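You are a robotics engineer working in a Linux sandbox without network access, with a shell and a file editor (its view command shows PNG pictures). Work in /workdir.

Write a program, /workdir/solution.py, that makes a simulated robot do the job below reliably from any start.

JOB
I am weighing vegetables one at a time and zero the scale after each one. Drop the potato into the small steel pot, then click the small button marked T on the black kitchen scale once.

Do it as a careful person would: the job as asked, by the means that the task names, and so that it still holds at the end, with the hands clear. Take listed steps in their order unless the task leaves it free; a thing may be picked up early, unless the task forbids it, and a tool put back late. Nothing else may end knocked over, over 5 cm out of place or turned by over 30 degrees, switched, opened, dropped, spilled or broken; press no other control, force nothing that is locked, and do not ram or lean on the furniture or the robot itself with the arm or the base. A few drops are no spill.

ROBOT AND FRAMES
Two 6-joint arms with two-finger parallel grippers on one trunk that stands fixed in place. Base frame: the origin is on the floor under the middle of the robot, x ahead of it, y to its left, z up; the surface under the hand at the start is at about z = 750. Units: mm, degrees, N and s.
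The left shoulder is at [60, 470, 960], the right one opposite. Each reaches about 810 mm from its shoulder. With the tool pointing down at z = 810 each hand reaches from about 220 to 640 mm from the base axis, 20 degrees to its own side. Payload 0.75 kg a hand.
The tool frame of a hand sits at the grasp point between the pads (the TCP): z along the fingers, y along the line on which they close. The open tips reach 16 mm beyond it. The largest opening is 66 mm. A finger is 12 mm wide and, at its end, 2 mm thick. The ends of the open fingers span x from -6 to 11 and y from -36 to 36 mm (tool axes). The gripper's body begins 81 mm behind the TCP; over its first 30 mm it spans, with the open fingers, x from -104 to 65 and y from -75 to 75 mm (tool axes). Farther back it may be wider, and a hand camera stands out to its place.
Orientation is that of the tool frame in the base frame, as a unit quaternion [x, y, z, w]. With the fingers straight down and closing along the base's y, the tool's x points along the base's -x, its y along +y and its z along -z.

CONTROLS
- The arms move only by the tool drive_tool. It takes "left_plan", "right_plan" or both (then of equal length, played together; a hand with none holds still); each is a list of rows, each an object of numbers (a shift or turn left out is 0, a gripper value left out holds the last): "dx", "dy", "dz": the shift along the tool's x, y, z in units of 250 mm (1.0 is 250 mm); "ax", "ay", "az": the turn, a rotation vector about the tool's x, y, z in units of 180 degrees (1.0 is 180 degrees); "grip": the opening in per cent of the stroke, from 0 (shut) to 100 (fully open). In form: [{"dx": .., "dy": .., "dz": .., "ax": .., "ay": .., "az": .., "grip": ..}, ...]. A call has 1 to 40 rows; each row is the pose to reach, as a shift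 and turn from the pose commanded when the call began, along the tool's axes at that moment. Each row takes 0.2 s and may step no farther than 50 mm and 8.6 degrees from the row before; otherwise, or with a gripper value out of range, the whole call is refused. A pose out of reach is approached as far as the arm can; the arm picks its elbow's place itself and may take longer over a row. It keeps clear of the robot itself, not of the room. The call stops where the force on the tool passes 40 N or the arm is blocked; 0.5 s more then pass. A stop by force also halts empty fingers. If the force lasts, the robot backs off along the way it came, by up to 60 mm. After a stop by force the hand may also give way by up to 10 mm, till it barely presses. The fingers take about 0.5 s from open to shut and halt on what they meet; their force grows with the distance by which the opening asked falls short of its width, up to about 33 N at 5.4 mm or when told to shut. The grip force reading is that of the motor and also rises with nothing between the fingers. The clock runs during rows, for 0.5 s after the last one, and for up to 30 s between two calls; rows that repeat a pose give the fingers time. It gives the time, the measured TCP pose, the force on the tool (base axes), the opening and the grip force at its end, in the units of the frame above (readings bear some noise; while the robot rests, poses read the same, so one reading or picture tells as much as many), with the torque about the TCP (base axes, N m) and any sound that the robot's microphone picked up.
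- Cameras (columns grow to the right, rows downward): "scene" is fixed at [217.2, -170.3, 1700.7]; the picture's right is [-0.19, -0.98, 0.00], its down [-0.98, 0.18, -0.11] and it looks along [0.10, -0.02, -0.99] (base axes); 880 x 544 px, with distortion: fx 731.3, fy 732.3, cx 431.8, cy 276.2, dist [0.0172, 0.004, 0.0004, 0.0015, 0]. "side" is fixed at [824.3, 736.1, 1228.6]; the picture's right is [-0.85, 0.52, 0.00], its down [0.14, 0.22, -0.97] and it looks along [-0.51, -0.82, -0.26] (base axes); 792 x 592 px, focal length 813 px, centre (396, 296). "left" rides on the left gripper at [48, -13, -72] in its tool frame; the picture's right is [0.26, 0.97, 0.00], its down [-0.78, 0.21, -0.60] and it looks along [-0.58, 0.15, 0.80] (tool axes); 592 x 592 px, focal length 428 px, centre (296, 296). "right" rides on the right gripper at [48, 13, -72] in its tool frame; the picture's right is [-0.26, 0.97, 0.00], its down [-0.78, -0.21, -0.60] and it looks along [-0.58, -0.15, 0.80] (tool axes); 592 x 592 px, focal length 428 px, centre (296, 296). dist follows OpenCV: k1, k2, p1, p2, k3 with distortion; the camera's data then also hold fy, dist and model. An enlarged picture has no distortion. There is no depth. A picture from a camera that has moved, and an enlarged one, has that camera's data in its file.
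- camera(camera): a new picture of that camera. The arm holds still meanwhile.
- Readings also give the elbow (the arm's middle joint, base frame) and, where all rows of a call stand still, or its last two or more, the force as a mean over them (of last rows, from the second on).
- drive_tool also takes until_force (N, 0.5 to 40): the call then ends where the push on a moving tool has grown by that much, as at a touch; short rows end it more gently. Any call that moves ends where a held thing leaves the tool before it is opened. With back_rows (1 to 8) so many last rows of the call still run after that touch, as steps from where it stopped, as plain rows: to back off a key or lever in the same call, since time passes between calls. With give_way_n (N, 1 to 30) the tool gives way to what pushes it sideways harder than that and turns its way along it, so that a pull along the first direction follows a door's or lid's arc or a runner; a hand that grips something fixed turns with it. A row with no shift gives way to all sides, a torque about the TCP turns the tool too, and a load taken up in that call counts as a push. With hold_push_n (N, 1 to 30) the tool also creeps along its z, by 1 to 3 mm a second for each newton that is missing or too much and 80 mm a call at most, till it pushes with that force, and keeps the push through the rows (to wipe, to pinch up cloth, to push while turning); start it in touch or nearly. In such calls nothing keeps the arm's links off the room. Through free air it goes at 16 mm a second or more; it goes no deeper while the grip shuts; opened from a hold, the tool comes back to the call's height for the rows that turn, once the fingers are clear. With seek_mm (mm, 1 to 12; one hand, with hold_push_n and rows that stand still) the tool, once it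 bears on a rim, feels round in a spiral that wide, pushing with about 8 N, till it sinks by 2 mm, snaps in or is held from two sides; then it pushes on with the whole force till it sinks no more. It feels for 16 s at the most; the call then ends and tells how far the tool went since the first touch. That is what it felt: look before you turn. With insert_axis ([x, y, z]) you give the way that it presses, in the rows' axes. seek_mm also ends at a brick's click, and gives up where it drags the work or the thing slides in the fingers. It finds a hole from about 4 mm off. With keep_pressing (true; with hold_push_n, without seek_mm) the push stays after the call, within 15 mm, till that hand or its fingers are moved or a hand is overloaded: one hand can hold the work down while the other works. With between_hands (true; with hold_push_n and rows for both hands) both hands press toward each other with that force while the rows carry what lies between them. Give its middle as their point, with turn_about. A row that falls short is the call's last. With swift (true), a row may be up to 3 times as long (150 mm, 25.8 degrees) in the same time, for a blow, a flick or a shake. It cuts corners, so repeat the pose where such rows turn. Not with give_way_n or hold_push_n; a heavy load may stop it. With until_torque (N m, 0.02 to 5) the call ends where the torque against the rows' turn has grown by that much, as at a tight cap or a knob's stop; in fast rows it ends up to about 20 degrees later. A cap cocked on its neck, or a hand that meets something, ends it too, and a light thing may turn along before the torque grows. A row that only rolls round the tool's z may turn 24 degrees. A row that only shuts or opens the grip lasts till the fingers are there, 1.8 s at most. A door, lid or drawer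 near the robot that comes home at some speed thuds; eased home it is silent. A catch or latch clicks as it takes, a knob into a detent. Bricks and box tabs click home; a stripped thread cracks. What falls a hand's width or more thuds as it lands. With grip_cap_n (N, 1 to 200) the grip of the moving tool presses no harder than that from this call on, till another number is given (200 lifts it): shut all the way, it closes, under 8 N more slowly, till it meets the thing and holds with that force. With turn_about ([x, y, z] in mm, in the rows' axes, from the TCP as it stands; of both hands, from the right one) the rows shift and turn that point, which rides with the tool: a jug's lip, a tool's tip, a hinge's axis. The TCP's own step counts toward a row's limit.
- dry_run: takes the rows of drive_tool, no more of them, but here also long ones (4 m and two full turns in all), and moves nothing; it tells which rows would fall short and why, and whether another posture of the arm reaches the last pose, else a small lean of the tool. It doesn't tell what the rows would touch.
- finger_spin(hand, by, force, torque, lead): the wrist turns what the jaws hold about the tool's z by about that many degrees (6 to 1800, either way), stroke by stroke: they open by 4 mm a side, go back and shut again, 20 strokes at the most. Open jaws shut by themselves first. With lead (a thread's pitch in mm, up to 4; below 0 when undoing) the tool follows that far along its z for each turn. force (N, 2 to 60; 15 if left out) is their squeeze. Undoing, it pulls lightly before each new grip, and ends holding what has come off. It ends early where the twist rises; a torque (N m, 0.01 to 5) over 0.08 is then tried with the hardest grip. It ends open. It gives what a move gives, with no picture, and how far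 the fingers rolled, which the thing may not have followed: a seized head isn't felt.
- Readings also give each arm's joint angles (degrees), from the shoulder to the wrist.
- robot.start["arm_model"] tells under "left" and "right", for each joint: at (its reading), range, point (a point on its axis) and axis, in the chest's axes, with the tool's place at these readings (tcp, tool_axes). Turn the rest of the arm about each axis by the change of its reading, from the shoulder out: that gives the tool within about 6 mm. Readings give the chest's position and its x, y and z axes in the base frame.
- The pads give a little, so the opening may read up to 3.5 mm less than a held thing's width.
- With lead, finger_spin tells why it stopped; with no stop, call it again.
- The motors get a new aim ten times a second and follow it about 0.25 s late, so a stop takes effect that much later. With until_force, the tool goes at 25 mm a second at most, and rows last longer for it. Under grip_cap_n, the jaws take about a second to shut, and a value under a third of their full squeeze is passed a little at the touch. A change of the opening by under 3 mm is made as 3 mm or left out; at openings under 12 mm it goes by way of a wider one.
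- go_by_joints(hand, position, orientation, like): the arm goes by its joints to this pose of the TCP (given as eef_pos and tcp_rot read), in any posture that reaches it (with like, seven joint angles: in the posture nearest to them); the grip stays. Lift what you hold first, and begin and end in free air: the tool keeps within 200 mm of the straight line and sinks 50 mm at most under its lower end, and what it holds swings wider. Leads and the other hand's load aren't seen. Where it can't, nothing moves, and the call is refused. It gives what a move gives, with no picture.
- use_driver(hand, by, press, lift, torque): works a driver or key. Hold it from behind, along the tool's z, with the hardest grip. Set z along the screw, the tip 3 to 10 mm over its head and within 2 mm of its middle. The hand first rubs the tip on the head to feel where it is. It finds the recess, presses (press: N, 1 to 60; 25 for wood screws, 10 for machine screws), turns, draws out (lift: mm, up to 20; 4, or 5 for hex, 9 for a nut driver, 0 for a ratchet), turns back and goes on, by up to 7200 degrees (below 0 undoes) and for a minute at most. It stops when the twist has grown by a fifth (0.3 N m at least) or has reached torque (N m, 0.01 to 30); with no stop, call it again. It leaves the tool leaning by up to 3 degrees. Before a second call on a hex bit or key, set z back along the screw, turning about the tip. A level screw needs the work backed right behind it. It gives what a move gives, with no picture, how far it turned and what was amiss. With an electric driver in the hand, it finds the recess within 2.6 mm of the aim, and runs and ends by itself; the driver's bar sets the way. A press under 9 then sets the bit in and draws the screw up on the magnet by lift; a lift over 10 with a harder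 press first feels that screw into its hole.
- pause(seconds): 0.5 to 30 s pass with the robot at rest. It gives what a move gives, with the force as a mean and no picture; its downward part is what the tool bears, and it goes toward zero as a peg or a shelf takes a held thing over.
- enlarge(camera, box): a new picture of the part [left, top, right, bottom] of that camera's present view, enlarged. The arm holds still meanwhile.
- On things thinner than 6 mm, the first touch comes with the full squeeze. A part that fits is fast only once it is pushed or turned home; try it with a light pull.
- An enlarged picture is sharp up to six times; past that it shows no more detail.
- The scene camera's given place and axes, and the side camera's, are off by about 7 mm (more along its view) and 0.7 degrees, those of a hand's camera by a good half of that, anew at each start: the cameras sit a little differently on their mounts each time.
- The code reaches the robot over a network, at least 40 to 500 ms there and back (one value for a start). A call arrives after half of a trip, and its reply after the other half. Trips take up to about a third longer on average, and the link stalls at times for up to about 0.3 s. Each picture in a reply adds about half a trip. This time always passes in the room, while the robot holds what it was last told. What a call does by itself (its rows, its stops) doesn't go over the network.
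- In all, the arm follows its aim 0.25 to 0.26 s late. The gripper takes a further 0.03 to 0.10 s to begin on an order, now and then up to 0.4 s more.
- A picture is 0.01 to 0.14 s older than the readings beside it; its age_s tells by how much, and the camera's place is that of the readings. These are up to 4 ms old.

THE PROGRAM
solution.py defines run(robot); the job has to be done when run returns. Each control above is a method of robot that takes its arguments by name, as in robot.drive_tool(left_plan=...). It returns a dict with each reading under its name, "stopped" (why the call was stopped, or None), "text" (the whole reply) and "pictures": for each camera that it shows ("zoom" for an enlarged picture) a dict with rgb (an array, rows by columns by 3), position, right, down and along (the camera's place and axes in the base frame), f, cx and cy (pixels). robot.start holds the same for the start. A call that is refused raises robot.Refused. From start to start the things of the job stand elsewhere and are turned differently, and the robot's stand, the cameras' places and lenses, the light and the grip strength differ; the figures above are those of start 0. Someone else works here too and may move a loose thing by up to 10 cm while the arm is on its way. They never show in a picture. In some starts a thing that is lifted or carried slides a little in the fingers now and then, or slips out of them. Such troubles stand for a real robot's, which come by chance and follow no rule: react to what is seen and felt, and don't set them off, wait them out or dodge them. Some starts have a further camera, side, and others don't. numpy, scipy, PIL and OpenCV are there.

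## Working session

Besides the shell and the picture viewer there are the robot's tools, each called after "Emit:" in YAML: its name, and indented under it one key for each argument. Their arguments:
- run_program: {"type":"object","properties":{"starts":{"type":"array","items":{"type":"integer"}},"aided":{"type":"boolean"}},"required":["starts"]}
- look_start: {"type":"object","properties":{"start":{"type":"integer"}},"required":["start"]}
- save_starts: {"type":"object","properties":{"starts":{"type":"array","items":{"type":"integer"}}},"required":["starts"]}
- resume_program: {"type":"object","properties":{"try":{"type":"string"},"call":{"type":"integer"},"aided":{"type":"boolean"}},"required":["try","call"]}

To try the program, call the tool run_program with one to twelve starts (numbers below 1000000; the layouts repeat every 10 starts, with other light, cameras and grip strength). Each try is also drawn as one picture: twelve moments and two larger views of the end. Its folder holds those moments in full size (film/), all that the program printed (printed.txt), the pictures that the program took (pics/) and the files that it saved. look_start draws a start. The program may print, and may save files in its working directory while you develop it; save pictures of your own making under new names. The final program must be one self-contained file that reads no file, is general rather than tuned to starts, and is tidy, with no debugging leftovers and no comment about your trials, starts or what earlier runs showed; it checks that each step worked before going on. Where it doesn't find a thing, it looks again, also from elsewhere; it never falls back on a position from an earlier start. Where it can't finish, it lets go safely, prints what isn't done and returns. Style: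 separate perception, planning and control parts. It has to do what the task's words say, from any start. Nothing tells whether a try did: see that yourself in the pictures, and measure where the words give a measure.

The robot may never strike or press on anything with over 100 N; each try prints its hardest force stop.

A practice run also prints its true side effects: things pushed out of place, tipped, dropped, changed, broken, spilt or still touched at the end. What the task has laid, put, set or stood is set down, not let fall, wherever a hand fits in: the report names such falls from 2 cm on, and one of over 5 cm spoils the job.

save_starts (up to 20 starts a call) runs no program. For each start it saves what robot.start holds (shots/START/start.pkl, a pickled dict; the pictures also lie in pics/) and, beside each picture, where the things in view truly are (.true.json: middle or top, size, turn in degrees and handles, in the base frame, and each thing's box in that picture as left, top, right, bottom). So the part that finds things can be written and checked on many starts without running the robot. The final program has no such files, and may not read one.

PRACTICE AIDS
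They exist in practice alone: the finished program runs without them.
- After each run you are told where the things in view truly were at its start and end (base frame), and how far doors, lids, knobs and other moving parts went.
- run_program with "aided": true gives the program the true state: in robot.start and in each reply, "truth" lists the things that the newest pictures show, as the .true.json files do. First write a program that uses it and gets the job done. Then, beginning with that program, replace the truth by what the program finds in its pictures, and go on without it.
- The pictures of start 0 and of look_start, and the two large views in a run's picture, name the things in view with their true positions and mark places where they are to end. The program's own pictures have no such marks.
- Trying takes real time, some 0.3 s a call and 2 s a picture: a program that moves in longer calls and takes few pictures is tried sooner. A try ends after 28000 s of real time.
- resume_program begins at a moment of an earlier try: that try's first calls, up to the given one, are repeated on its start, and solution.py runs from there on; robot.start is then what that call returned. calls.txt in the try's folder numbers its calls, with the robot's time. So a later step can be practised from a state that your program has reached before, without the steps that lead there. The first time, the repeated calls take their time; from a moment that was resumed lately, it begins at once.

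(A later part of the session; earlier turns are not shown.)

```bash
cd /workdir; ls; ls dev runs; wc -l dev/p*.py; cat dev/p1_perception.py
```

```text
dev
pics
runs
shots
solution.py
start0
dev:
base.py
build.sh
col.py
ev_hand.py
ev_plan.py
ev_pot.py
ev_scene.py
fing.py
fing2.py
fit0.py
fr.py
fr2.py
fr3.py
geo.py
hv.py
kin.py
logs.py
m_a.png
m_b.png
m_left.png
m_right.png
mont.py
p1_perception.py
p2_planning.py
p3_control.py
p4_job.py
pcol.py
prog.py
pshape.py
pshape2.py
pshape3.py
rec.py
show.py
showlog.py
t.py
v.png

runs:
002_start0
003_start0
003_start2
003_start4
003_start5
004_start0
004_start9
005_start0
005_start2
005_start9
006_start20
006_start21
006_start25
007_start22
007_start23
007_start24
007_start25
007_start27
008_start24
008_start25
008_start26
008_start28
008_start29
008_start30
008_start31
008_start32
008_start33
008_start5
   638 dev/p1_perception.py
   290 dev/p2_planning.py
   117 dev/p3_control.py
   312 dev/p4_job.py
    21 dev/pcol.py
  1357 dev/prog.py
    31 dev/pshape.py
    13 dev/pshape2.py
    24 dev/pshape3.py
  2803 total
"""Drop the potato into the steel pot, then click the kitchen scale's T button once.

The file has five parts: models, perception, planning, control and the job.
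Lengths are in mm, angles in degrees and places in the base frame unless said otherwise.
"""
import copy
import itertools
from dataclasses import dataclass

import cv2
import numpy as np
from scipy.optimize import least_squares
from scipy.spatial import cKDTree
from scipy.spatial.transform import Rotation

# ======================================================================================
# Models: the shapes of the things and of the hand
# ======================================================================================

TABLE_Z = 750.0
WORK_CENTRE, WORK_SPAN = np.array([450.0, -50.0]), 400.0
STAND_FRONT_X, STAND_TOP_Z = 185.0, 836.0

POTATO_HALF, POTATO_HEIGHT = np.array([36.0, 23.0, 23.0]), 44.0
POT_RIM_RADIUS, POT_MOUTH_RADIUS = 77.3, 63.8
POT_HEIGHT = 80.0
MILL_RADIUS, MILL_BOWL_Z, MILL_TOP_Z = 95.0, TABLE_Z + 125.0, TABLE_Z + 190.0
TRAY_TOP_Z = TABLE_Z + 75.0

# The scale's frame lies in the middle of its top; x points from the display to the far end.
SCALE_HALF, SCALE_CORNER, SCALE_HEIGHT = np.array([110.0, 85.0]), 20.0, 18.0
DISPLAY_CENTRE, DISPLAY_HALF = np.array([-86.0, 0.0, 0.0]), np.array([12.0, 30.0])
BUTTON_TOP, BUTTON_RADIUS = np.array([-86.0, -55.0, 3.0]), 9.0
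SCALE_TOP_Z = TABLE_Z + SCALE_HEIGHT
POT_RIM_Z = SCALE_TOP_Z + POT_HEIGHT

# The hand, in its tool frame.
FULL_OPENING = 66.0
TIP_X, TIP_Z, TIP_HALF_WIDTH, TIP_THICKNESS = 3.8, 16.0, 4.7, 3.2
FINGER_SPREAD, FINGER_FLARE = 0.36, 0.43
WRIST_BACK = 200.0
CAMERA_PLACE = {"left": np.array([48.0, -13.0, -72.0]), "right": np.array([48.0, 13.0, -72.0])}
HAND_BOXES = (((-24, -75, -102), (26, 75, -72)),      # rail
              ((-120, -27, -145), (-30, 27, -93)),    # housing
              ((30, -25, -90), (65, 25, -66)),        # camera
              ((-35, -35, -235), (35, 35, -102)))     # wrist

UP = np.array([0.0, 0.0, 1.0])
FINGERS_DOWN = np.diag([-1.0, 1.0, -1.0])


@dataclass
class Pose:
    position: np.ndarray
    rotation: np.ndarray

    @property
    def yaw(self):
        return np.degrees(np.arctan2(self.rotation[1, 0], self.rotation[0, 0]))

    def place(self, points):
        """Points of this frame, given in the base frame."""
        return np.asarray(points) @ self.rotation.T + self.position

    def local(self, points):
        """Points of the base frame, given in this frame."""
        return (np.asarray(points) - self.position) @ self.rotation

    def shifted(self, shift):
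        return Pose(self.position + shift, self.rotation)

    def backed(self, distance):
        """The tool pose drawn back along the fingers."""
        return self.shifted(-distance * self.rotation[:, 2])


def turn(rotation_vector):
    return Rotation.from_rotvec(rotation_vector, degrees=True).as_matrix()


def turn_between(first, second):
    """The rotation vector, in base axes, that takes one orientation to another."""
    return Rotation.from_matrix(second @ first.T).as_rotvec(degrees=True)


def unit(vectors):
    return vectors / np.linalg.norm(vectors, axis=-1, keepdims=True)


def gap(first, second):
    """The level distance between two places."""
    return float(np.linalg.norm(np.asarray(first)[:2] - np.asarray(second)[:2]))


def lattice(*axes):
    return np.stack(np.meshgrid(*axes, indexing="ij"), axis=-1)


def circle(centre, radius, count):
    angles = np.linspace(0, 2 * np.pi, count, endpoint=False)
    return centre + radius * np.stack([np.cos(angles), np.sin(angles), np.zeros(count)], axis=1)


def circle_outline(centre, radius, count, steel_side=0):
    """An outline is an array of rows: a point, the edge's level normal there, and the side
    on which bright steel lies (1 along the normal, -1 against it, 0 neither)."""
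    return np.c_[circle(centre, radius, count), circle(0, 1, count), np.full(count, steel_side)]


def box_outline(centre, half, corner, step):
    rows = []
    for side in (-1, 1):
        rows += [[side * half[0], y, 0, side, 0, 0, 0]
                 for y in np.arange(corner - half[1], half[1] - corner + 0.1, step)]
        rows += [[x, side * half[1], 0, 0, side, 0, 0]
                 for x in np.arange(corner - half[0], half[0] - corner + 0.1, step)]
    return np.array(rows, float) + np.r_[centre, np.zeros(4)]


def finger_points(side, opening, heights):
    """Points round one finger at the given heights over its tip, in the tool frame."""
    points = []
    for height in heights:
        half_width = TIP_HALF_WIDTH + FINGER_SPREAD * min(height, 62.0)
        outer = TIP_THICKNESS + FINGER_FLARE * min(height, 56.0)
        inner = 0.1 * min(height, 56.0)
        points += [[TIP_X + across * half_width, side * (opening / 2 + depth), TIP_Z - height]
                   for across in (-1, 0, 1) for depth in (inner, outer)]
    return np.array(points)


def hand_points(hand, opening, from_height=0):
    """Points on the fingers, on the hand's body and along its camera's sight of the tips."""
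    points = [finger_points(side, opening, np.arange(from_height, 90, 9.0)) for side in (-1, 1)]
    for low, high in HAND_BOXES:
        across = [np.linspace(low[k], high[k], (high[k] - low[k]) // 18 + 2) for k in (0, 1)]
        points.append(lattice(*across, (low[2], high[2])).reshape(-1, 3))
    points.append(np.linspace(CAMERA_PLACE[hand], [TIP_X, 0, TIP_Z], 9)[:-2])
    return np.vstack(points)


def pot_hull(rim):
    return np.vstack([circle(rim, POT_RIM_RADIUS + 2, 24), circle(rim - POT_HEIGHT * UP, POT_MOUTH_RADIUS + 2, 24)])


HAND_CORNERS = np.vstack([lattice(*zip(low, high)).reshape(-1, 3) for low, high in HAND_BOXES])
HELD_POTATO = np.vstack([circle((TIP_X, 0, 0), POTATO_HALF[0] + 4, 16), [TIP_X, 0, POTATO_HALF[0] + 4]])
LIP_OUTLINE = circle_outline(0, POT_RIM_RADIUS, 96, steel_side=-1)
RIM_OUTLINE = np.vstack([LIP_OUTLINE, circle_outline(0, POT_MOUTH_RADIUS, 32, steel_side=1)])
CASE_OUTLINE = box_outline((0, 0, -1), SCALE_HALF, SCALE_CORNER, 6.5)
DISPLAY_OUTLINE = box_outline(DISPLAY_CENTRE, DISPLAY_HALF, 3.0, 3.0)
BUTTON_OUTLINE = circle_outline(BUTTON_TOP - UP, BUTTON_RADIUS, 16)
SCALE_OUTLINE = np.vstack([CASE_OUTLINE, DISPLAY_OUTLINE, BUTTON_OUTLINE])


# ======================================================================================
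# Perception: from pictures to the places of things
# ======================================================================================

class View:
    """A picture with its camera's geometry, its colour measures and its unblocked part."""

    def __init__(self, picture):
        self.position = np.array(picture["position"], float)
        self.axes = np.array([picture["right"], picture["down"], picture["along"]], float)
        self.focal = np.array([picture["f"], picture.get("fy", picture["f"])], float)
        self.centre = np.array([picture["cx"], picture["cy"]], float) - 0.5
        self.distortion = np.array(picture.get("dist", np.zeros(5)), float)

        smooth = cv2.GaussianBlur(np.asarray(picture["rgb"], np.float32), (0, 0), 1.0)
        red, green, blue = cv2.split(np.log(smooth + 8))
        self.grey = smooth.mean(axis=2)
        self.redness = red - green
        yellow = green - blue - 0.85 * self.redness
        wood = (self.redness > 0.1) & (self.grey > 60) & (np.abs(yellow) < 0.16)
        self.yellowness = yellow - (np.percentile(yellow[wood], 30) if wood.mean() > 0.03 else -0.03)
        soft = np.log(smooth + 25)
        self.shade = np.dstack([soft.mean(axis=2), 2 * (soft[..., 0] - soft[..., 2])])
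        self.steeliness = self.shade[..., 0] - 0.5 * self.shade[..., 1]
        self.clear = np.zeros(self.grey.shape, np.float32)
        self.clear[3:-3, 3:-3] = 1

    def project(self, points):
        """Pixels of points; those behind the camera land far outside the picture."""
        seen = (np.asarray(points) - self.position) @ self.axes.T
        depth = np.maximum(seen[..., 2], 1e-3)
        x, y = np.clip(seen[..., 0] / depth, -20, 20), np.clip(seen[..., 1] / depth, -20, 20)
        k1, k2, p1, p2, k3 = self.distortion
        r2 = np.minimum(x * x + y * y, 1.0)
        radial = 1 + r2 * (k1 + r2 * (k2 + r2 * k3))
        bent = np.stack([x * radial + 2 * p1 * x * y + p2 * (r2 + 2 * x * x),
                         y * radial + 2 * p2 * x * y + p1 * (r2 + 2 * y * y)], axis=-1)
        return self.centre + self.focal * bent

    def rays(self, pixels):
        normalised = (np.asarray(pixels, float).reshape(-1, 1, 2) - self.centre) / self.focal
        straight = cv2.undistortPoints(normalised, np.eye(3), self.distortion).reshape(-1, 2)
        return unit(np.c_[straight, np.ones(len(straight))] @ self.axes)

    def on_level(self, pixels, z):
        """Where the rays of pixels meet the height z; rays that miss it end far away."""
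        rays = self.rays(pixels)
        return self.position + rays * (z - self.position[2]) / np.minimum(rays[:, 2:], -1e-3)

    def pixels_per_mm(self, point):
        return self.focal[0] / np.linalg.norm(point - self.position)

    def sample(self, image, points):
        return sample_pixels(image, self.project(points))

    def sees(self, points):
        return self.sample(self.clear, points) > 0.99

    def moved(self, shift):
        view = copy.copy(self)
        view.position = self.position + shift
        return view

    def without(self, mask):
        view = copy.copy(self)
        view.clear = self.clear * (cv2.dilate(mask.astype(np.uint8), np.ones((7, 7))) == 0)
        return view

    def without_hull(self, points):
        """This view with the silhouette of a convex body blocked out."""
        ahead = points[(points - self.position) @ self.axes[2] > 1.0]
        mask = np.zeros(self.grey.shape, np.uint8)
        if len(ahead) >= 3:
            cv2.fillConvexPoly(mask, cv2.convexHull(self.project(ahead).astype(np.int32)), 1)
        return self.without(mask)


def sample_pixels(image, pixels):
    grid = pixels.reshape(-1, pixels.shape[-2], 2).astype(np.float32)
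    values = cv2.remap(image, grid, None, cv2.INTER_LINEAR, borderMode=cv2.BORDER_REPLICATE)
    return values.reshape(pixels.shape[:-1] + image.shape[2:])


def edge_normals(view, points, tangents):
    """The pixels of points on an edge, and the edge's normals in the picture."""
    pixels = view.project(points)
    along = unit(view.project(points + 0.2 * tangents) - pixels + 1e-9)
    return pixels, np.stack([-along[:, 1], along[:, 0]], axis=1)


def blobs(mask, least_area):
    """The connected parts of a mask, each as a mask."""
    count, labels, stats, _ = cv2.connectedComponentsWithStats(mask.astype(np.uint8))
    return [labels == k for k in range(1, count) if stats[k, cv2.CC_STAT_AREA] >= least_area]


def blob_border(blob):
    borders, _ = cv2.findContours(blob.astype(np.uint8), cv2.RETR_EXTERNAL, cv2.CHAIN_APPROX_NONE)
    return max(borders, key=len)[:, 0].astype(float)


def opened(mask, size):
    return cv2.morphologyEx(mask.astype(np.uint8), cv2.MORPH_OPEN, np.ones((size, size))) > 0


def in_work_area(point):
    return np.abs(point[:2] - WORK_CENTRE).max() < WORK_SPAN and point[0] > STAND_FRONT_X - 30


# ---- the hand's own camera -----------------------------------------------------------

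def fingertip_silhouette():
    """Points and tangents along the edges of the open fingers, as a hand's camera sees them."""
    near, far, half = TIP_X + TIP_HALF_WIDTH, TIP_X - TIP_HALF_WIDTH, FULL_OPENING / 2
    outer_corner = np.array([near, half + TIP_THICKNESS, TIP_Z])
    inner_corner = np.array([far, half, TIP_Z])
    edges = ((outer_corner + 22 * np.array([0.2, FINGER_FLARE, -1]), outer_corner, 12),
             (np.array([near, half, TIP_Z]), inner_corner, 6),
             (inner_corner, inner_corner + 30 * np.array([-FINGER_SPREAD, 0.1, -1]), 14))
    points, tangents = [], []
    for side, (start, end, count) in itertools.product((-1, 1), edges):
        mirror = np.array([1, side, 1])
        points += list(np.linspace(start, end, count + 2)[1:-1] * mirror)
        tangents += [side * unit(end - start) * mirror] * count
    return np.array(points), np.array(tangents)


def find_camera_shift(view, tool):
    """How far a hand's camera sits off its given place (tool axes), told by the open fingers.

    Also gives the share of the fingers' edges that bear this out.
    """
    points, tangents = fingertip_silhouette()
    points, tangents = tool.place(points), tangents @ tool.rotation.T
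    light = np.log(view.grey + 30)
    _, normals = edge_normals(view, points, tangents)

    def pixels_for(shift):
        return view.project(points - (shift @ tool.rotation.T)[..., None, :])

    shifts = lattice(*[np.arange(-11.0, 11.1)] * 3).reshape(-1, 3)
    pixels = pixels_for(shifts)
    contrast = sample_pixels(light, pixels + 4 * normals) - sample_pixels(light, pixels - 4 * normals)
    shift = shifts[np.clip(contrast, -0.4, 0.4).mean(axis=1).argmax()]

    for reach in (8, 5, 3):
        steps = np.arange(-reach, reach + 0.1, 0.25)
        probes = pixels_for(shift)[:, None] + steps[:, None] * normals[:, None]
        profile = sample_pixels(light, probes)
        rise = profile[:, 4:] - profile[:, :-4]
        edges = probes[np.arange(len(points)), rise.argmax(axis=1) + 2]
        marked = rise.max(axis=1) > 0.05

        def misses(trial):
            return np.r_[((pixels_for(trial) - edges) * normals).sum(axis=1) * marked, trial / 6]

        fit = least_squares(misses, shift, loss="soft_l1")
        shift = fit.x
    return shift, float(np.mean(marked & (np.abs(fit.fun[:-3]) < 1.2)))


def without_fingers(view, tool, opening):
    for side in (-1, 1):
        view = view.without_hull(tool.place(finger_points(side, opening, (-1, 56, 62, 75))))
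    return view


# ---- flat outlines: the pot's rim and the scale's top --------------------------------

def match_outline(view, outline, centre, span, yaws, cell, count):
    """Likely level poses of an outline within span of centre, by the directions of edges."""
< truncated lines 411-424 >
...at32)

    scores = []
    for yaw in yaws:
        rotation = turn(yaw * UP)
        cells = np.round(outline[:, :3] @ rotation.T / cell)[:, :2].astype(int) + half
        nx, ny, _ = (outline[:, 3:6] @ rotation.T).T
        expected = np.c_[nx, ny] * outline[:, 6:] if signed else np.c_[nx * nx - ny * ny, 2 * nx * ny]
        stamp = np.zeros((2 * half + 1, 2 * half + 1, 3), np.float32)
        np.add.at(stamp, tuple(cells.T), np.c_[expected, np.ones(len(nx))])
        agreement = cv2.matchTemplate(field, stamp[..., :2].copy(), cv2.TM_CCORR)
        visible = cv2.matchTemplate(seen, stamp[..., 2].copy(), cv2.TM_CCORR)
        scores.append(agreement / (visible + 0.25 * len(outline)))
    scores = np.array(scores)

    poses, blank = [], int(9 / cell)
    for _ in range(count):
        k, i, j = np.unravel_index(scores.argmax(), scores.shape)
        if scores[k, i, j] < 0.15:
            break
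        poses.append(Pose(centre + cell * np.array([i - reach, j - reach, 0.0]), turn(yaws[k] * UP)))
        alike = np.abs((np.asarray(yaws) - yaws[k] + 180) % 360 - 180) < 20
        scores[alike, max(i - blank, 0):i + blank + 1, max(j - blank, 0):j + blank + 1] = 0
    return poses


def trace_edges(view, outline, pose, reach):
    """For each point of an outline, the best edge within reach pixels across it.

    Gives the edges' pixels, the normals, their distances (infinite where there is no
    edge) and which points are in view.
    """
    points = pose.place(outline[:, :3])
    pixels, normals = edge_normals(view, points, np.cross(UP, outline[:, 3:6]) @ pose.rotation.T)
    along = normals[:, None, ::-1] * [1, -1]
    steps = np.arange(-reach - 0.5, reach + 0.6, 0.5)
    probes = pixels[:, None] + steps[:, None] * normals[:, None]

    def slope(direction):
        signed = outline[:, 6].any()
        image = view.steeliness if signed else view.shade
        rise = (sample_pixels(image, probes + direction) - sample_pixels(image, probes - direction)) / 2
        return rise * outline[:, 6:] if signed else np.linalg.norm(rise, axis=-1)

    across, sideways = np.maximum(slope(normals[:, None]), 0), np.abs(slope(along))
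    inner = across[:, 1:-1]
    peaks = (inner >= across[:, :-2]) & (inner >= across[:, 2:]) & (inner > 0.012)
    peaks &= inner > 2 * sideways[:, 1:-1]
    merit = peaks * np.sqrt(inner) * np.exp(-(steps[1:-1] / reach) ** 2)
    best = merit.argmax(axis=1) + 1
    in_view = view.sees(points)
    distances = np.where(peaks.any(axis=1) & in_view, np.abs(steps[best]), np.inf)
    return probes[np.arange(len(points)), best], normals, distances, in_view


def fit_outline(view, outline, guess, height_doubt):
    """The pose near a level guess that lays an outline on the picture's edges."""
    prior = np.diag(2 / np.array([40.0, 40.0, height_doubt, 1.5, 1.5, 15.0])) ** 2
    scale = view.pixels_per_mm(guess.position)

    def pose_for(change):
        return Pose(guess.position + change[:3], turn(change[3:]) @ guess.rotation)

    change = np.zeros(6)
    for reach in np.maximum(scale * np.array([6.0, 5.0, 3.5, 2.0, 1.5]), 2.5):
        edges, normals, distances, _ = trace_edges(view, outline, pose_for(change), reach)
        found = np.isfinite(distances)
        trials = change + 0.01 * np.eye(7, 6, -1)
        pixels = np.array([view.project(pose_for(trial).place(outline[found, :3])) for trial in trials])
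        misses = ((pixels - edges[found]) * normals[found]).sum(axis=2) / max(reach / 4, 1.0)
        slopes, step = (misses[1:] - misses[0]) / 0.01, np.zeros(6)
        for leeway in (3.0, 2.0, 1.5, 1.0, 1.0, 1.0):
            weighted = slopes / (1 + ((misses[0] + step @ slopes) / leeway) ** 2)
            step = -np.linalg.solve(weighted @ slopes.T + prior, weighted @ misses[0] + prior @ change)
        change = change + step
    return pose_for(change)


def support(view, outline, pose):
    """The share of an outline's visible points that lie on edges, and the share in view."""
    reach = max(1.2 * view.pixels_per_mm(pose.position), 1.5)
    _, _, distances, in_view = trace_edges(view, outline, pose, reach)
    return np.isfinite(distances).sum() / max(in_view.sum(), 1), in_view.mean()


# ---- the pot -------------------------------------------------------------------------

def find_pot(view, near, span):
    """The middle of the pot's rim within span of near, or None."""
    view = view.without(potato_colour(view))
    cell = 2.0 if span > 200 else 1.5
    flange = circle(0, (POT_RIM_RADIUS + POT_MOUTH_RADIUS) / 2, 48)
    best, best_merit = None, 0.0
    for guess in match_outline(view, RIM_OUTLINE, near, span, [0.0], cell, 4):
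        pose = fit_outline(view, RIM_OUTLINE, guess, 5.0)
        share, seen = support(view, LIP_OUTLINE, pose)
        ring = pose.place(flange)
        if seen < 0.2 or share < 0.6 or not view.sees(ring).any():
            continue
        ring = ring[view.sees(ring)]
        steel = (view.sample(view.redness, ring) < 0.14) & (view.sample(view.grey, ring) > 90)
        merit = share * seen / (seen + 0.25)
        if steel.mean() > 0.6 and merit > best_merit and in_work_area(pose.position):
            best, best_merit = pose.position, merit
    return best


# ---- the scale, its button and its display -------------------------------------------

def find_scale_case(view):
    """The pose of a grey or black case of the scale's size, or None."""
    top = lattice(np.linspace(-100, 100, 15), np.linspace(-75, 75, 12), [0.0]).reshape(-1, 3)
    around = CASE_OUTLINE[:, :3] + 14 * CASE_OUTLINE[:, 3:6]
    centre = np.r_[WORK_CENTRE, SCALE_TOP_Z]
    for guess in match_outline(view, CASE_OUTLINE, centre, WORK_SPAN, np.arange(0, 180, 4.0), 2.5, 8):
        pose = fit_outline(view, CASE_OUTLINE, guess, 2.0)
        share, seen = support(view, CASE_OUTLINE, pose)
        inside = view.sample(view.redness, pose.place(top))
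        outside = view.sample(view.redness, pose.place(around))
        grey = np.mean(np.abs(inside - 0.02) < 0.09) > 0.75 and np.median(outside - np.median(inside)) > 0.08
        if share > 0.5 and seen > 0.45 and grey:
            ends = [Pose(pose.position, turn((pose.yaw + half_turn) * UP)) for half_turn in (0, 180)]
            controls = np.vstack([DISPLAY_OUTLINE, BUTTON_OUTLINE, BUTTON_OUTLINE])
            return max(ends, key=lambda end: np.prod(support(view, controls, end)) + 0.1 * end.rotation[0, 0])
    return None


def match_letter(view, scale):
    """The middle of the white T near the button's place on a scale, and how well it matches."""
    cell, reach = 0.25, 16
    letter_axis = np.arange(-6.0, 6.01, cell)
    x, y = np.meshgrid(letter_axis, letter_axis, indexing="ij")
    letter = ((np.abs(y) < 0.9) & (np.abs(x) < 4.5)) | ((np.abs(y) < 3.75) & (np.abs(x - 3.65) < 0.85))
    blur = 1.3 / view.pixels_per_mm(scale.place(BUTTON_TOP)) / cell
    letter = cv2.GaussianBlur(letter.astype(np.float32), (0, 0), blur)

    axis = np.arange(-6.0 - reach * cell, 6.01 + reach * cell, cell)
    patch = view.sample(view.grey, scale.place(BUTTON_TOP + lattice(axis, axis, [0.0])[:, :, 0]))
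    scores = cv2.matchTemplate(patch, letter, cv2.TM_CCOEFF_NORMED)
    i, j = np.unravel_index(scores.argmax(), scores.shape)
    return scale.place(BUTTON_TOP + cell * np.array([i - reach, j - reach, 0.0])), float(scores[i, j])


def find_scale(view, near, span, yaw_span):
    """The scale's pose near a guess, pinned at its T button; None unless the button shows."""
    button_outline = SCALE_OUTLINE - np.r_[BUTTON_TOP[:2], np.zeros(5)]
    outline = button_outline[np.linalg.norm(button_outline[:, :2], axis=1) < 150]
    centre = near.place(BUTTON_TOP * [1, 1, 0])
    yaws = near.yaw + np.arange(-yaw_span, yaw_span + 0.1, 3.0)
    best, best_merit = None, 0.0
    for guess in match_outline(view, outline, centre, span, yaws, 1.5, 3):
        pose = fit_outline(view, outline, guess, 5.0)
        scale = Pose(pose.place(-BUTTON_TOP * [1, 1, 0]), pose.rotation)
        if not view.sees(scale.place(BUTTON_TOP)[None])[0]:
            continue
        letter, likeness = match_letter(view, scale)
        case, display, button = (support(view, part, scale)[0]
                                 for part in (CASE_OUTLINE, DISPLAY_OUTLINE, BUTTON_OUTLINE))
        if likeness > 0.7 and max(case, display) > 0.35:
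            scale = scale.shifted(letter - scale.place(BUTTON_TOP))
        elif not (button > 0.6 and case > 0.4 and max(case, display) > 0.6):
            continue
        merit = 2 * likeness + case + display + button
        if merit > best_merit:
            best, best_merit = Pose(scale.place(BUTTON_TOP), turn(scale.yaw * UP)), merit
    return None if best is None else Pose(best.place(-BUTTON_TOP), best.rotation)


def display_reads_zero(view, scale):
    """True for the short text of zero, False for the long one of a weight, None if unreadable."""
    columns = np.arange(-28.0, 28.1, 0.5)
    panel = scale.place(DISPLAY_CENTRE + lattice(np.arange(-9.0, 10.1, 0.5), columns, [0.0])[:, :, 0])
    grey = view.sample(view.grey, panel)
    paper = cv2.morphologyEx(grey, cv2.MORPH_CLOSE, np.ones((13, 13)))
    ink = (1 - grey / (paper + 1))[4:-4].mean(axis=0)
    legible = view.sees(panel).all(axis=0) & (paper.min(axis=0) > 45)

    def inks(bands):
        chosen = [(columns > low) & (columns < high) for low, high in bands]
        return [ink[band].mean() for band in chosen if legible[band].all()]

    middle, ends = inks([(-13, -4), (3, 13)]), inks([(-24, -17), (17, 24)])
    if ends and max(ends) > 0.06:
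        return False
    if ends and middle and min(middle) > 0.07 and max(ends) < 0.3 * min(middle):
        return True
    return None


# ---- the potato ----------------------------------------------------------------------

def potato_colour(view, level=0.13):
    """The pixels of a potato's dull yellow, apart from wood, greens, brass and oranges."""
    vivid = cv2.dilate(opened(view.yellowness > 0.6, 5).astype(np.uint8), np.ones((7, 7))) > 0
    return opened((view.yellowness > level) & (view.redness > -0.06) & (view.grey > 25) & ~vivid, 5)


def fit_potato(view, border, guess):
    """The level pose whose ellipsoid touches the rays of a border, and how far it misses."""
    rays = view.rays(border)

    def pose_for(values):
        return Pose(values[:3], turn(values[3] * UP))

    def misses(values):
        pose, half = pose_for(values), POTATO_HALF + values[[4, 5, 5]]
        eye, looks = pose.local(view.position) / half, unit(rays @ pose.rotation / half)
        off = (np.linalg.norm(np.cross(eye, looks), axis=1) - 1) * POTATO_HALF[1]
        doubts = [(values[2] - guess[2]) / 3.5, values[4] / 2.5, values[5] / 3.0]
        return np.r_[off * np.sqrt(30 / len(off)), doubts]

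    limits = np.array([np.inf] * 4 + [8.0, 7.0])
    fits = [least_squares(misses, np.r_[guess, yaw, 0, 0], bounds=(-limits, limits), loss="soft_l1", max_nfev=20)
            for yaw in (0.0, 90.0)]
    fit = min(fits, key=lambda one: one.cost)
    miss = np.abs(fit.fun[:-3]).mean() * np.sqrt(len(rays) / 30)
    return pose_for(fit.x), miss + 0.4 * np.abs(fit.fun[-3:]).max()


def find_potato(view, rest_z):
    """The potato's pose (x along its length), or None. rest_z tells its height at a place."""
    best, best_miss = None, 2.4
    unblocked = cv2.erode(view.clear, np.ones((5, 5)))
    for level in (0.13, 0.09, 0.19):
        for blob in blobs(potato_colour(view, level) & (view.clear > 0), 120):
            if not 0.16 < np.median(view.yellowness[blob]) < 0.42:
                continue
            border = blob_border(blob)
            middle = border.mean(axis=0)
            guess = view.on_level(middle, rest_z(view.on_level(middle, TABLE_Z + 40)[0]))[0]
            area = blob.sum() / view.pixels_per_mm(guess) ** 2 / (np.pi * POTATO_HALF[0] * POTATO_HALF[1])
            free = sample_pixels(unblocked, border) > 0.99
            if not in_work_area(guess) or not 0.35 < area < 2.5 or free.mean() < 0.5:
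                continue
            border = border[free]
            pose, miss = fit_potato(view, border[::len(border) // 80 + 1], guess)
            if miss < best_miss:
                best, best_miss = pose, miss
        if best_miss < 1.2:
            break
    return best


def shows_potato_in_pot(view, rim):
    """Whether a fair part of the pot's mouth has the potato's colour."""
    mouth = np.vstack([circle(rim, radius, int(radius)) for radius in np.arange(4, POT_MOUTH_RADIUS - 2, 4)])
    coloured = potato_colour(view, 0.16) & (view.redness > 0.05) & (view.clear > 0)
    return view.sample(coloured.astype(np.float32), mouth).mean() > 0.03


# ---- things to keep clear of ---------------------------------------------------------

def green_colour(view):
    return opened((view.redness < -0.2) & (view.yellowness > 0.4) & (view.clear > 0), 3)


def find_trays(view):
    """Level places covered by green things, such as the fruit tray, or None."""
    rows, columns = np.nonzero(green_colour(view)[::3, ::3])
    if len(rows) == 0:
        return None
    return view.on_level(3 * np.c_[columns, rows], (TABLE_Z + TRAY_TOP_Z) / 2)[:, :2]


def find_mill(view):
    """The middle of the spice mill's brass bowl, or None."""
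    oranges = cv2.dilate(opened(view.yellowness > 0.78, 3).astype(np.uint8), np.ones((11, 11))) > 0
    brass = opened((view.yellowness > 0.47) & (view.redness > 0.15) & (view.clear > 0) & ~oranges, 3)
    bridged = cv2.morphologyEx(brass.astype(np.uint8), cv2.MORPH_CLOSE, np.ones((21, 21)))
    for blob in sorted(blobs(bridged, 300), key=lambda one: -one.sum()):
        level = view.on_level(blob_border(blob), MILL_BOWL_Z)[:, :2]
        centre, radius = cv2.minEnclosingCircle(level.astype(np.float32))
        if 33 < radius < 85 and in_work_area(np.array(centre)):
            return np.array(centre)
    return None


def find_pot_from_afar(view, near, span):
    """Like find_pot, with the rim at its height on the scale, which a far camera can't measure."""
    pot = find_pot(view, np.r_[near[:2], POT_RIM_Z], span)
    return None if pot is None else view.on_level(view.project(pot), POT_RIM_Z)[0]


def recognise(view, world, want_potato):
    """Add to a world the things that it lacks and a view shows; the pot ties the views together."""
    pot = find_pot_from_afar(view, WORK_CENTRE, WORK_SPAN)
    if world.pot is None:
        world.pot = pot
    elif pot is not None and gap(pot, world.pot) < 60:
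        view, pot = view.moved(world.pot - pot), world.pot
    if world.scale is None:
        world.scale = find_scale_case(view if pot is None else view.without_hull(pot_hull(pot)))
    if world.mill is None:
        world.mill = find_mill(view)
    if world.trays is None:
        world.trays = find_trays(view)
    if want_potato and world.potato is None and not world.potato_in_pot:
        world.potato_in_pot = pot is not None and shows_potato_in_pot(view, pot)
        world.potato = None if world.potato_in_pot else find_potato(view, world.resting_z)
```

```bash
cd /workdir; cat dev/p2_planning.py
```

```text
# ======================================================================================
# Planning: from the places of things to poses of a hand
# ======================================================================================

HOVER_Z, HIGH_Z = POT_RIM_Z + 72.0, 1010.0
GREATEST_STRETCH, FAR_REACH = 596.0, 660.0
AMPLE_ROOM = 14.0


class Setback(Exception):
    """A step did not go as planned; the robot has to look anew."""


def box_distance(*excess):
    """Signed distance to a box, from how far points lie beyond each pair of its faces."""
    excess = np.stack(np.broadcast_arrays(*excess))
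    return np.linalg.norm(np.maximum(excess, 0), axis=0) + np.minimum(excess.max(axis=0), 0)


@dataclass
class World:
    """What is known of the table; None stands for a thing not found."""
    potato: Pose = None
    potato_in_pot: bool = False
    pot: np.ndarray = None
    scale: Pose = None
    mill: np.ndarray = None
    trays: np.ndarray = None

    def shift(self, shift):
        """Move everything sideways, as when one camera's findings are matched to another's."""
        shift = shift * [1, 1, 0]
        self.potato = self.potato and self.potato.shifted(shift)
        self.scale = self.scale and self.scale.shifted(shift)
        self.pot, self.mill, self.trays = (None if places is None else places + shift[:places.shape[-1]]
                                           for places in (self.pot, self.mill, self.trays))

    def resting_z(self, place):
        """The height of the potato's middle if it lay at a place."""
        on_scale = self.scale is not None and (np.abs(self.scale.local(place)[:2]) < SCALE_HALF).all()
        return (SCALE_TOP_Z if on_scale else TABLE_Z) + POTATO_HEIGHT / 2

    def room(self, points, into_pot=False):
        """How far points keep off the things, beyond the margin that each thing needs."""
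        x, y, z = np.moveaxis(points, -1, 0)
        rooms = [box_distance(x - STAND_FRONT_X, z - STAND_TOP_Z) - 12]
        if self.pot is not None:
            radius, height = np.hypot(x - self.pot[0], y - self.pot[1]), z - self.pot[2]
            if into_pot:
                rooms += [box_distance(POT_MOUTH_RADIUS - radius, height) - 2]
            else:
                rooms += [box_distance(radius - POT_MOUTH_RADIUS - 1, height) - 4,
                          box_distance(radius - POT_RIM_RADIUS, np.abs(height + 2) - 2) - 6]
        if self.scale is not None:
            along, across, height = np.moveaxis(self.scale.local(points), -1, 0)
            rooms += [box_distance(np.abs(along) - SCALE_HALF[0], np.abs(across) - SCALE_HALF[1], height) - 3]
        if self.mill is not None:
            radius = np.hypot(x - self.mill[0], y - self.mill[1])
            rooms += [box_distance(radius - MILL_RADIUS, z - MILL_TOP_Z) - 6]
        if self.trays is not None:
            distance, _ = cKDTree(self.trays).query(points[..., :2], distance_upper_bound=80)
            rooms += [box_distance(np.minimum(distance, 80) - 10, z - TRAY_TOP_Z) - 8]
        return np.min(rooms, axis=0)


class ArmModel:
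    """One arm's kinematics, from the robot's own description of it."""

    def __init__(self, start, hand):
        model = {key: np.array(value, float) for key, value in start["arm_model"][hand].items()}
        chest = Pose(np.array(start["chest position"]), np.array(start["chest axes"]).T)
        self.hand = hand
        self.moving = model["range"][:, 1] > model["range"][:, 0]
        self.at, self.limits = model["at"][self.moving], model["range"][self.moving]
        self.points = chest.place(model["point"][self.moving])
        self.axes = unit(model["axis"][self.moving] @ chest.rotation.T)
        tool_axes = Rotation.from_matrix(chest.rotation @ model["tool_axes"].T).as_matrix()
        self.tool = Pose(chest.place(model["tcp"]), tool_axes)
        self.shoulder = self.points[1]

    def forward(self, joints):
        """The tool's pose and the Jacobian."""
        rotation, shift, axes, points = np.eye(3), np.zeros(3), [], []
        for step, axis, point in zip(turn(self.axes * (joints - self.at)[:, None]), self.axes, self.points):
            axes.append(rotation @ axis)
            points.append(rotation @ point + shift)
            shift = shift + rotation @ (point - step @ point)
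            rotation = rotation @ step
        pose = Pose(rotation @ self.tool.position + shift, rotation @ self.tool.rotation)
        return pose, np.hstack([np.radians(np.cross(axes, pose.position - points)), axes]).T

    def solve(self, pose, joints):
        """The joints near the given ones that bring the tool to a pose, or None."""
        for _ in range(40):
            reached, jacobian = self.forward(joints)
            miss = np.r_[pose.position - reached.position, turn_between(reached.rotation, pose.rotation)]
            if np.abs(miss).max() < 0.01:
                return joints
            step = np.linalg.lstsq(jacobian, miss, rcond=None)[0]
            joints = joints + step * min(1.0, 15 / np.abs(step).max())
        return None

    def posture(self, pose):
        """The joints for a pose, with the elbow up, the wrist bent down and limits to spare; or None."""
        joints = self.at.copy()
        joints[0] += self.axes[0, 2] * (heading(pose.backed(WRIST_BACK).position - self.shoulder)
                                        - heading(self.tool.position - self.shoulder))
        joints[5] += self.axes[5, 2] * (pose.yaw - self.forward(joints)[0].yaw)
        joints = self.solve(pose, joints)
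        if joints is None:
            return None
        joints = (joints + 180) % 360 - 180
        return joints if self.spare(joints) > 2.5 and joints[4] > 15 and abs(joints[3]) < 90 else None

    def spare(self, joints):
        """How far the joints keep off their limits."""
        return np.minimum(joints - self.limits[:, 0], self.limits[:, 1] - joints).min()

    def strain(self, pose):
        """A cost that grows as a pose nears the end of the arm's range; infinite beyond it."""
        joints = self.posture(pose)
        if joints is None:
            return np.inf
        return (max(8 - self.spare(joints), 0) / 2.5) ** 2 + (max(28 - joints[4], 0) / 6) ** 2

    def reaches(self, positions, rotations):
        wrists = positions - WRIST_BACK * rotations[..., 2]
        return np.linalg.norm(wrists - self.shoulder, axis=-1) < GREATEST_STRETCH

    def line(self, joints, goal, shares):
        """Poses on the straight way to a goal; the tool turns as it would joint by joint."""
        start, goal_joints = self.forward(joints)[0], self.posture(goal)
        if goal_joints is None:
            raise Setback(f"the {self.hand} arm can't reach the next pose")
        for share in shares:
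            between = joints + share * (goal_joints - joints)
            position = start.position + share * (goal.position - start.position)
            yield Pose(position, self.forward(between)[0].rotation), between


def heading(vector):
    return np.degrees(np.arctan2(vector[1], vector[0]))


def orientations(yaws, leans):
    """Tool orientations with the housing toward each yaw and the fingers leaning any way."""
    ways = circle(0, 1, 24)
    fingers = np.vstack([-UP] + [np.sin(lean) * ways - np.cos(lean) * UP for lean in np.radians(leans)])
    angles = np.radians(yaws)
    ahead = np.stack([np.cos(angles), np.sin(angles), 0 * angles], axis=1)
    y = unit(np.cross(ahead[:, None], fingers))
    z = np.broadcast_to(fingers, y.shape)
    return np.stack([np.cross(y, z), y, z], axis=-1).reshape(-1, 3, 3), np.repeat(yaws, len(fingers))


def lean_of(rotations):
    return np.degrees(np.arccos(np.clip(-rotations[..., 2, 2], -1, 1)))


def hover_distance(positions, rotations):
    return np.maximum((HOVER_Z - positions[..., 2]) / -rotations[..., 2, 2], 0)


def hover_over(pose):
    """The pose drawn back along the fingers till it is above the pot."""
    return pose.backed(hover_distance(pose.position, pose.rotation))


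def choose_pose(world, model, now, positions, rotations, costs, body, into_pot=False):
    """The cheapest pose that the arm reaches along the fingers with room for the hand.

    Gives the pose and its cost, or None and infinity.
    """
    turning = np.degrees(Rotation.from_matrix(rotations @ now.rotation.T).magnitude())
    costs = costs + 0.8 * np.minimum(turning / 14, 1) ** 2 + turning / 180
    ways_in = -hover_distance(positions, rotations)[:, None] * rotations[..., 2]
    in_reach = model.reaches(positions, rotations) & model.reaches(positions + ways_in, rotations)
    table_room = positions[:, 2] + (rotations[:, 2] @ HAND_CORNERS.T).min(axis=1) - TABLE_Z - 16
    order = [k for k in np.argsort(costs) if in_reach[k] and table_room[k] > 0 and np.isfinite(costs[k])]

    best, best_cost = None, np.inf
    for batch in np.array_split(np.array(order, int), len(order) // 60 + 1):
        if len(batch) == 0 or costs[batch[0]] >= best_cost:
            break
        points = positions[batch, None] + body @ rotations[batch].transpose(0, 2, 1)
        room = np.min([world.room(points + share * ways_in[batch, None], into_pot).min(axis=1)
                       for share in (0, 0.12, 0.3, 0.55, 1)] + [table_room[batch]], axis=0)
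        totals = np.where(room > 0, costs[batch] + 8 * np.maximum(1 - room / AMPLE_ROOM, 0) ** 2, np.inf)
        for total, k in sorted(zip(totals, batch)):
            if total >= best_cost:
                break
            pose = Pose(positions[k], rotations[k])
            total += max(model.strain(pose), model.strain(hover_over(pose)))
            if total < best_cost:
                best, best_cost = pose, total
    return best, best_cost


def plan_grasp(world, model, now):
    """Jaws across the potato's length and past its middle, with the tips just off the table.

    If the arm falls short, the pose is drawn in toward the shoulder, at a high cost.
    """
    potato, skews = world.potato, np.arange(-30, 31, 10)
    rotations, yaws = orientations(potato.yaw + np.r_[skews, skews + 180], np.arange(5, 51, 5))
    skew = (yaws - potato.yaw + 90) % 180 - 90
    roll = np.degrees(np.arcsin(np.abs(rotations[:, 2, 1])))

    tips = np.vstack([finger_points(side, FULL_OPENING, [0]) for side in (-1, 1)]) - [TIP_X, 0, 0]
    lowest_tip = (rotations[:, 2] @ tips.T).min(axis=1) + POTATO_HEIGHT / 2
    ahead = np.maximum((5.0 - lowest_tip) / -rotations[:, 2, 2], 2.0)
    positions = potato.position - TIP_X * rotations[..., 0] - ahead[:, None] * rotations[..., 2]
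    costs = (lean_of(rotations) / 20) ** 2 + (roll / 14) ** 2 + (skew / 14) ** 2 + ((ahead - 2) / 4) ** 2
    costs[ahead > 12] = np.inf

    body = hand_points(model.hand, FULL_OPENING)
    offsets = np.repeat([0.0, -6.0, 6.0, -11.0, 11.0], len(costs))
    positions = np.tile(positions, (5, 1)) + offsets[:, None] * potato.rotation[:, 0]
    rotations, costs = np.tile(rotations, (5, 1, 1)), np.tile(costs, 5) + (offsets / 4) ** 2
    inward = unit((model.shoulder - potato.position) * [1, 1, 0])
    for shortfall in (0, 15, 30) if gap(model.shoulder, potato.position) > FAR_REACH else (0,):
        pose, cost = choose_pose(world, model, now, positions + shortfall * inward, rotations, costs, body)
        if pose is not None:
            return pose, cost + 2 * shortfall
    return None, np.inf


def plan_release(world, model, now, opening):
    """The held potato in the middle of the pot, as deep as the opened fingers fit."""
    rotations, _ = orientations(now.yaw + np.arange(0, 360, 15), np.arange(4, 25, 4))
    depths = np.repeat([28.0, 20.0, 12.0, 4.0], len(rotations))
    rotations = np.tile(rotations, (4, 1, 1))
    middle = np.array([TIP_X, 0, 0]) - 0.7 * depths[:, None] * UP
    positions = world.pot - 0.3 * depths[:, None] * UP - np.einsum("nij,nj->ni", rotations, middle)
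    costs = (lean_of(rotations) / 10) ** 2 + (28 - depths) / 8
    body = np.vstack([hand_points(model.hand, opening), HELD_POTATO])
    return choose_pose(world, model, now, positions, rotations, costs, body, into_pot=True)


def plan_set_down(world, model, now, grasp, other_shoulder):
    """The held potato back on the table as it lay, on a free spot near the other arm."""
    spots = lattice(np.arange(270.0, 451, 20), np.arange(-40.0, 131, 15), [grasp.position[2] + 1]).reshape(-1, 3)
    rotations = np.repeat(turn(np.arange(-90, 91, 15)[:, None] * UP) @ grasp.rotation, len(spots), axis=0)
    positions = np.tile(spots, (len(rotations) // len(spots), 1))
    cramped = np.maximum(75 - world.room(positions), 0)
    costs = np.linalg.norm(positions - other_shoulder, axis=1) / 25 + (cramped / 15) ** 2
    body = np.vstack([hand_points(model.hand, FULL_OPENING), HELD_POTATO[:-1]])
    return choose_pose(world, model, now, positions, rotations, costs, body)


def plan_press(world, model, now, clearance):
    """Shut fingers poised clearance over the T button, leaning away from the pot if it is near."""
    button = world.scale.place(BUTTON_TOP)
    toward_pot = heading(world.pot - button)
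    rotations, yaws = orientations(toward_pot + np.arange(-90, 91, 15), np.arange(5, 51, 5))
    tips = np.vstack([finger_points(side, 0, [0]) for side in (-1, 1)])
    heights = rotations[:, 2] @ tips.T
    weights = np.exp(heights.min(axis=1, keepdims=True) - heights)
    touching = weights @ tips / weights.sum(axis=1, keepdims=True)
    positions = button + clearance * UP - np.einsum("nij,nj->ni", rotations, touching)

    costs = (lean_of(rotations) / 18) ** 2 + ((yaws - toward_pot) / 45) ** 2
    body = hand_points(model.hand, 0, from_height=20)
    return choose_pose(world, model, now, positions, rotations, costs, np.vstack([body, body + clearance * UP]))


def raised(model, pose):
    """A pose lifted over everything on the table, and drawn in till the arm reaches it."""
    pose = pose.shifted(max(HIGH_Z - pose.position[2], 0) * UP)
    while not model.reaches(pose.position, pose.rotation):
        pose = pose.shifted(5 * unit((model.shoulder - pose.position) * [1, 1, 0]))
    return pose


def plan_route(world, model, joints, goal):
    """The stops on a free way between two poses that lie above the pot."""
    body = np.vstack([hand_points(model.hand, FULL_OPENING), HELD_POTATO])
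    way = np.array([pose.place(body) for pose, _ in model.line(joints, goal, np.linspace(0, 1, 25))])
    room = world.room(way).min(axis=1)
    if room.min() >= min(AMPLE_ROOM, room[0], room[-1]) - 1:
        return [goal]
    return [raised(model, model.forward(joints)[0]), raised(model, goal), goal]


def lined_up(pose, goal):
    """Whether a goal lies straight ahead along the fingers."""
    aside = np.linalg.norm(goal.local(pose.position)[:2])
    return aside < 11 and np.linalg.norm(turn_between(pose.rotation, goal.rotation)) < 9
```

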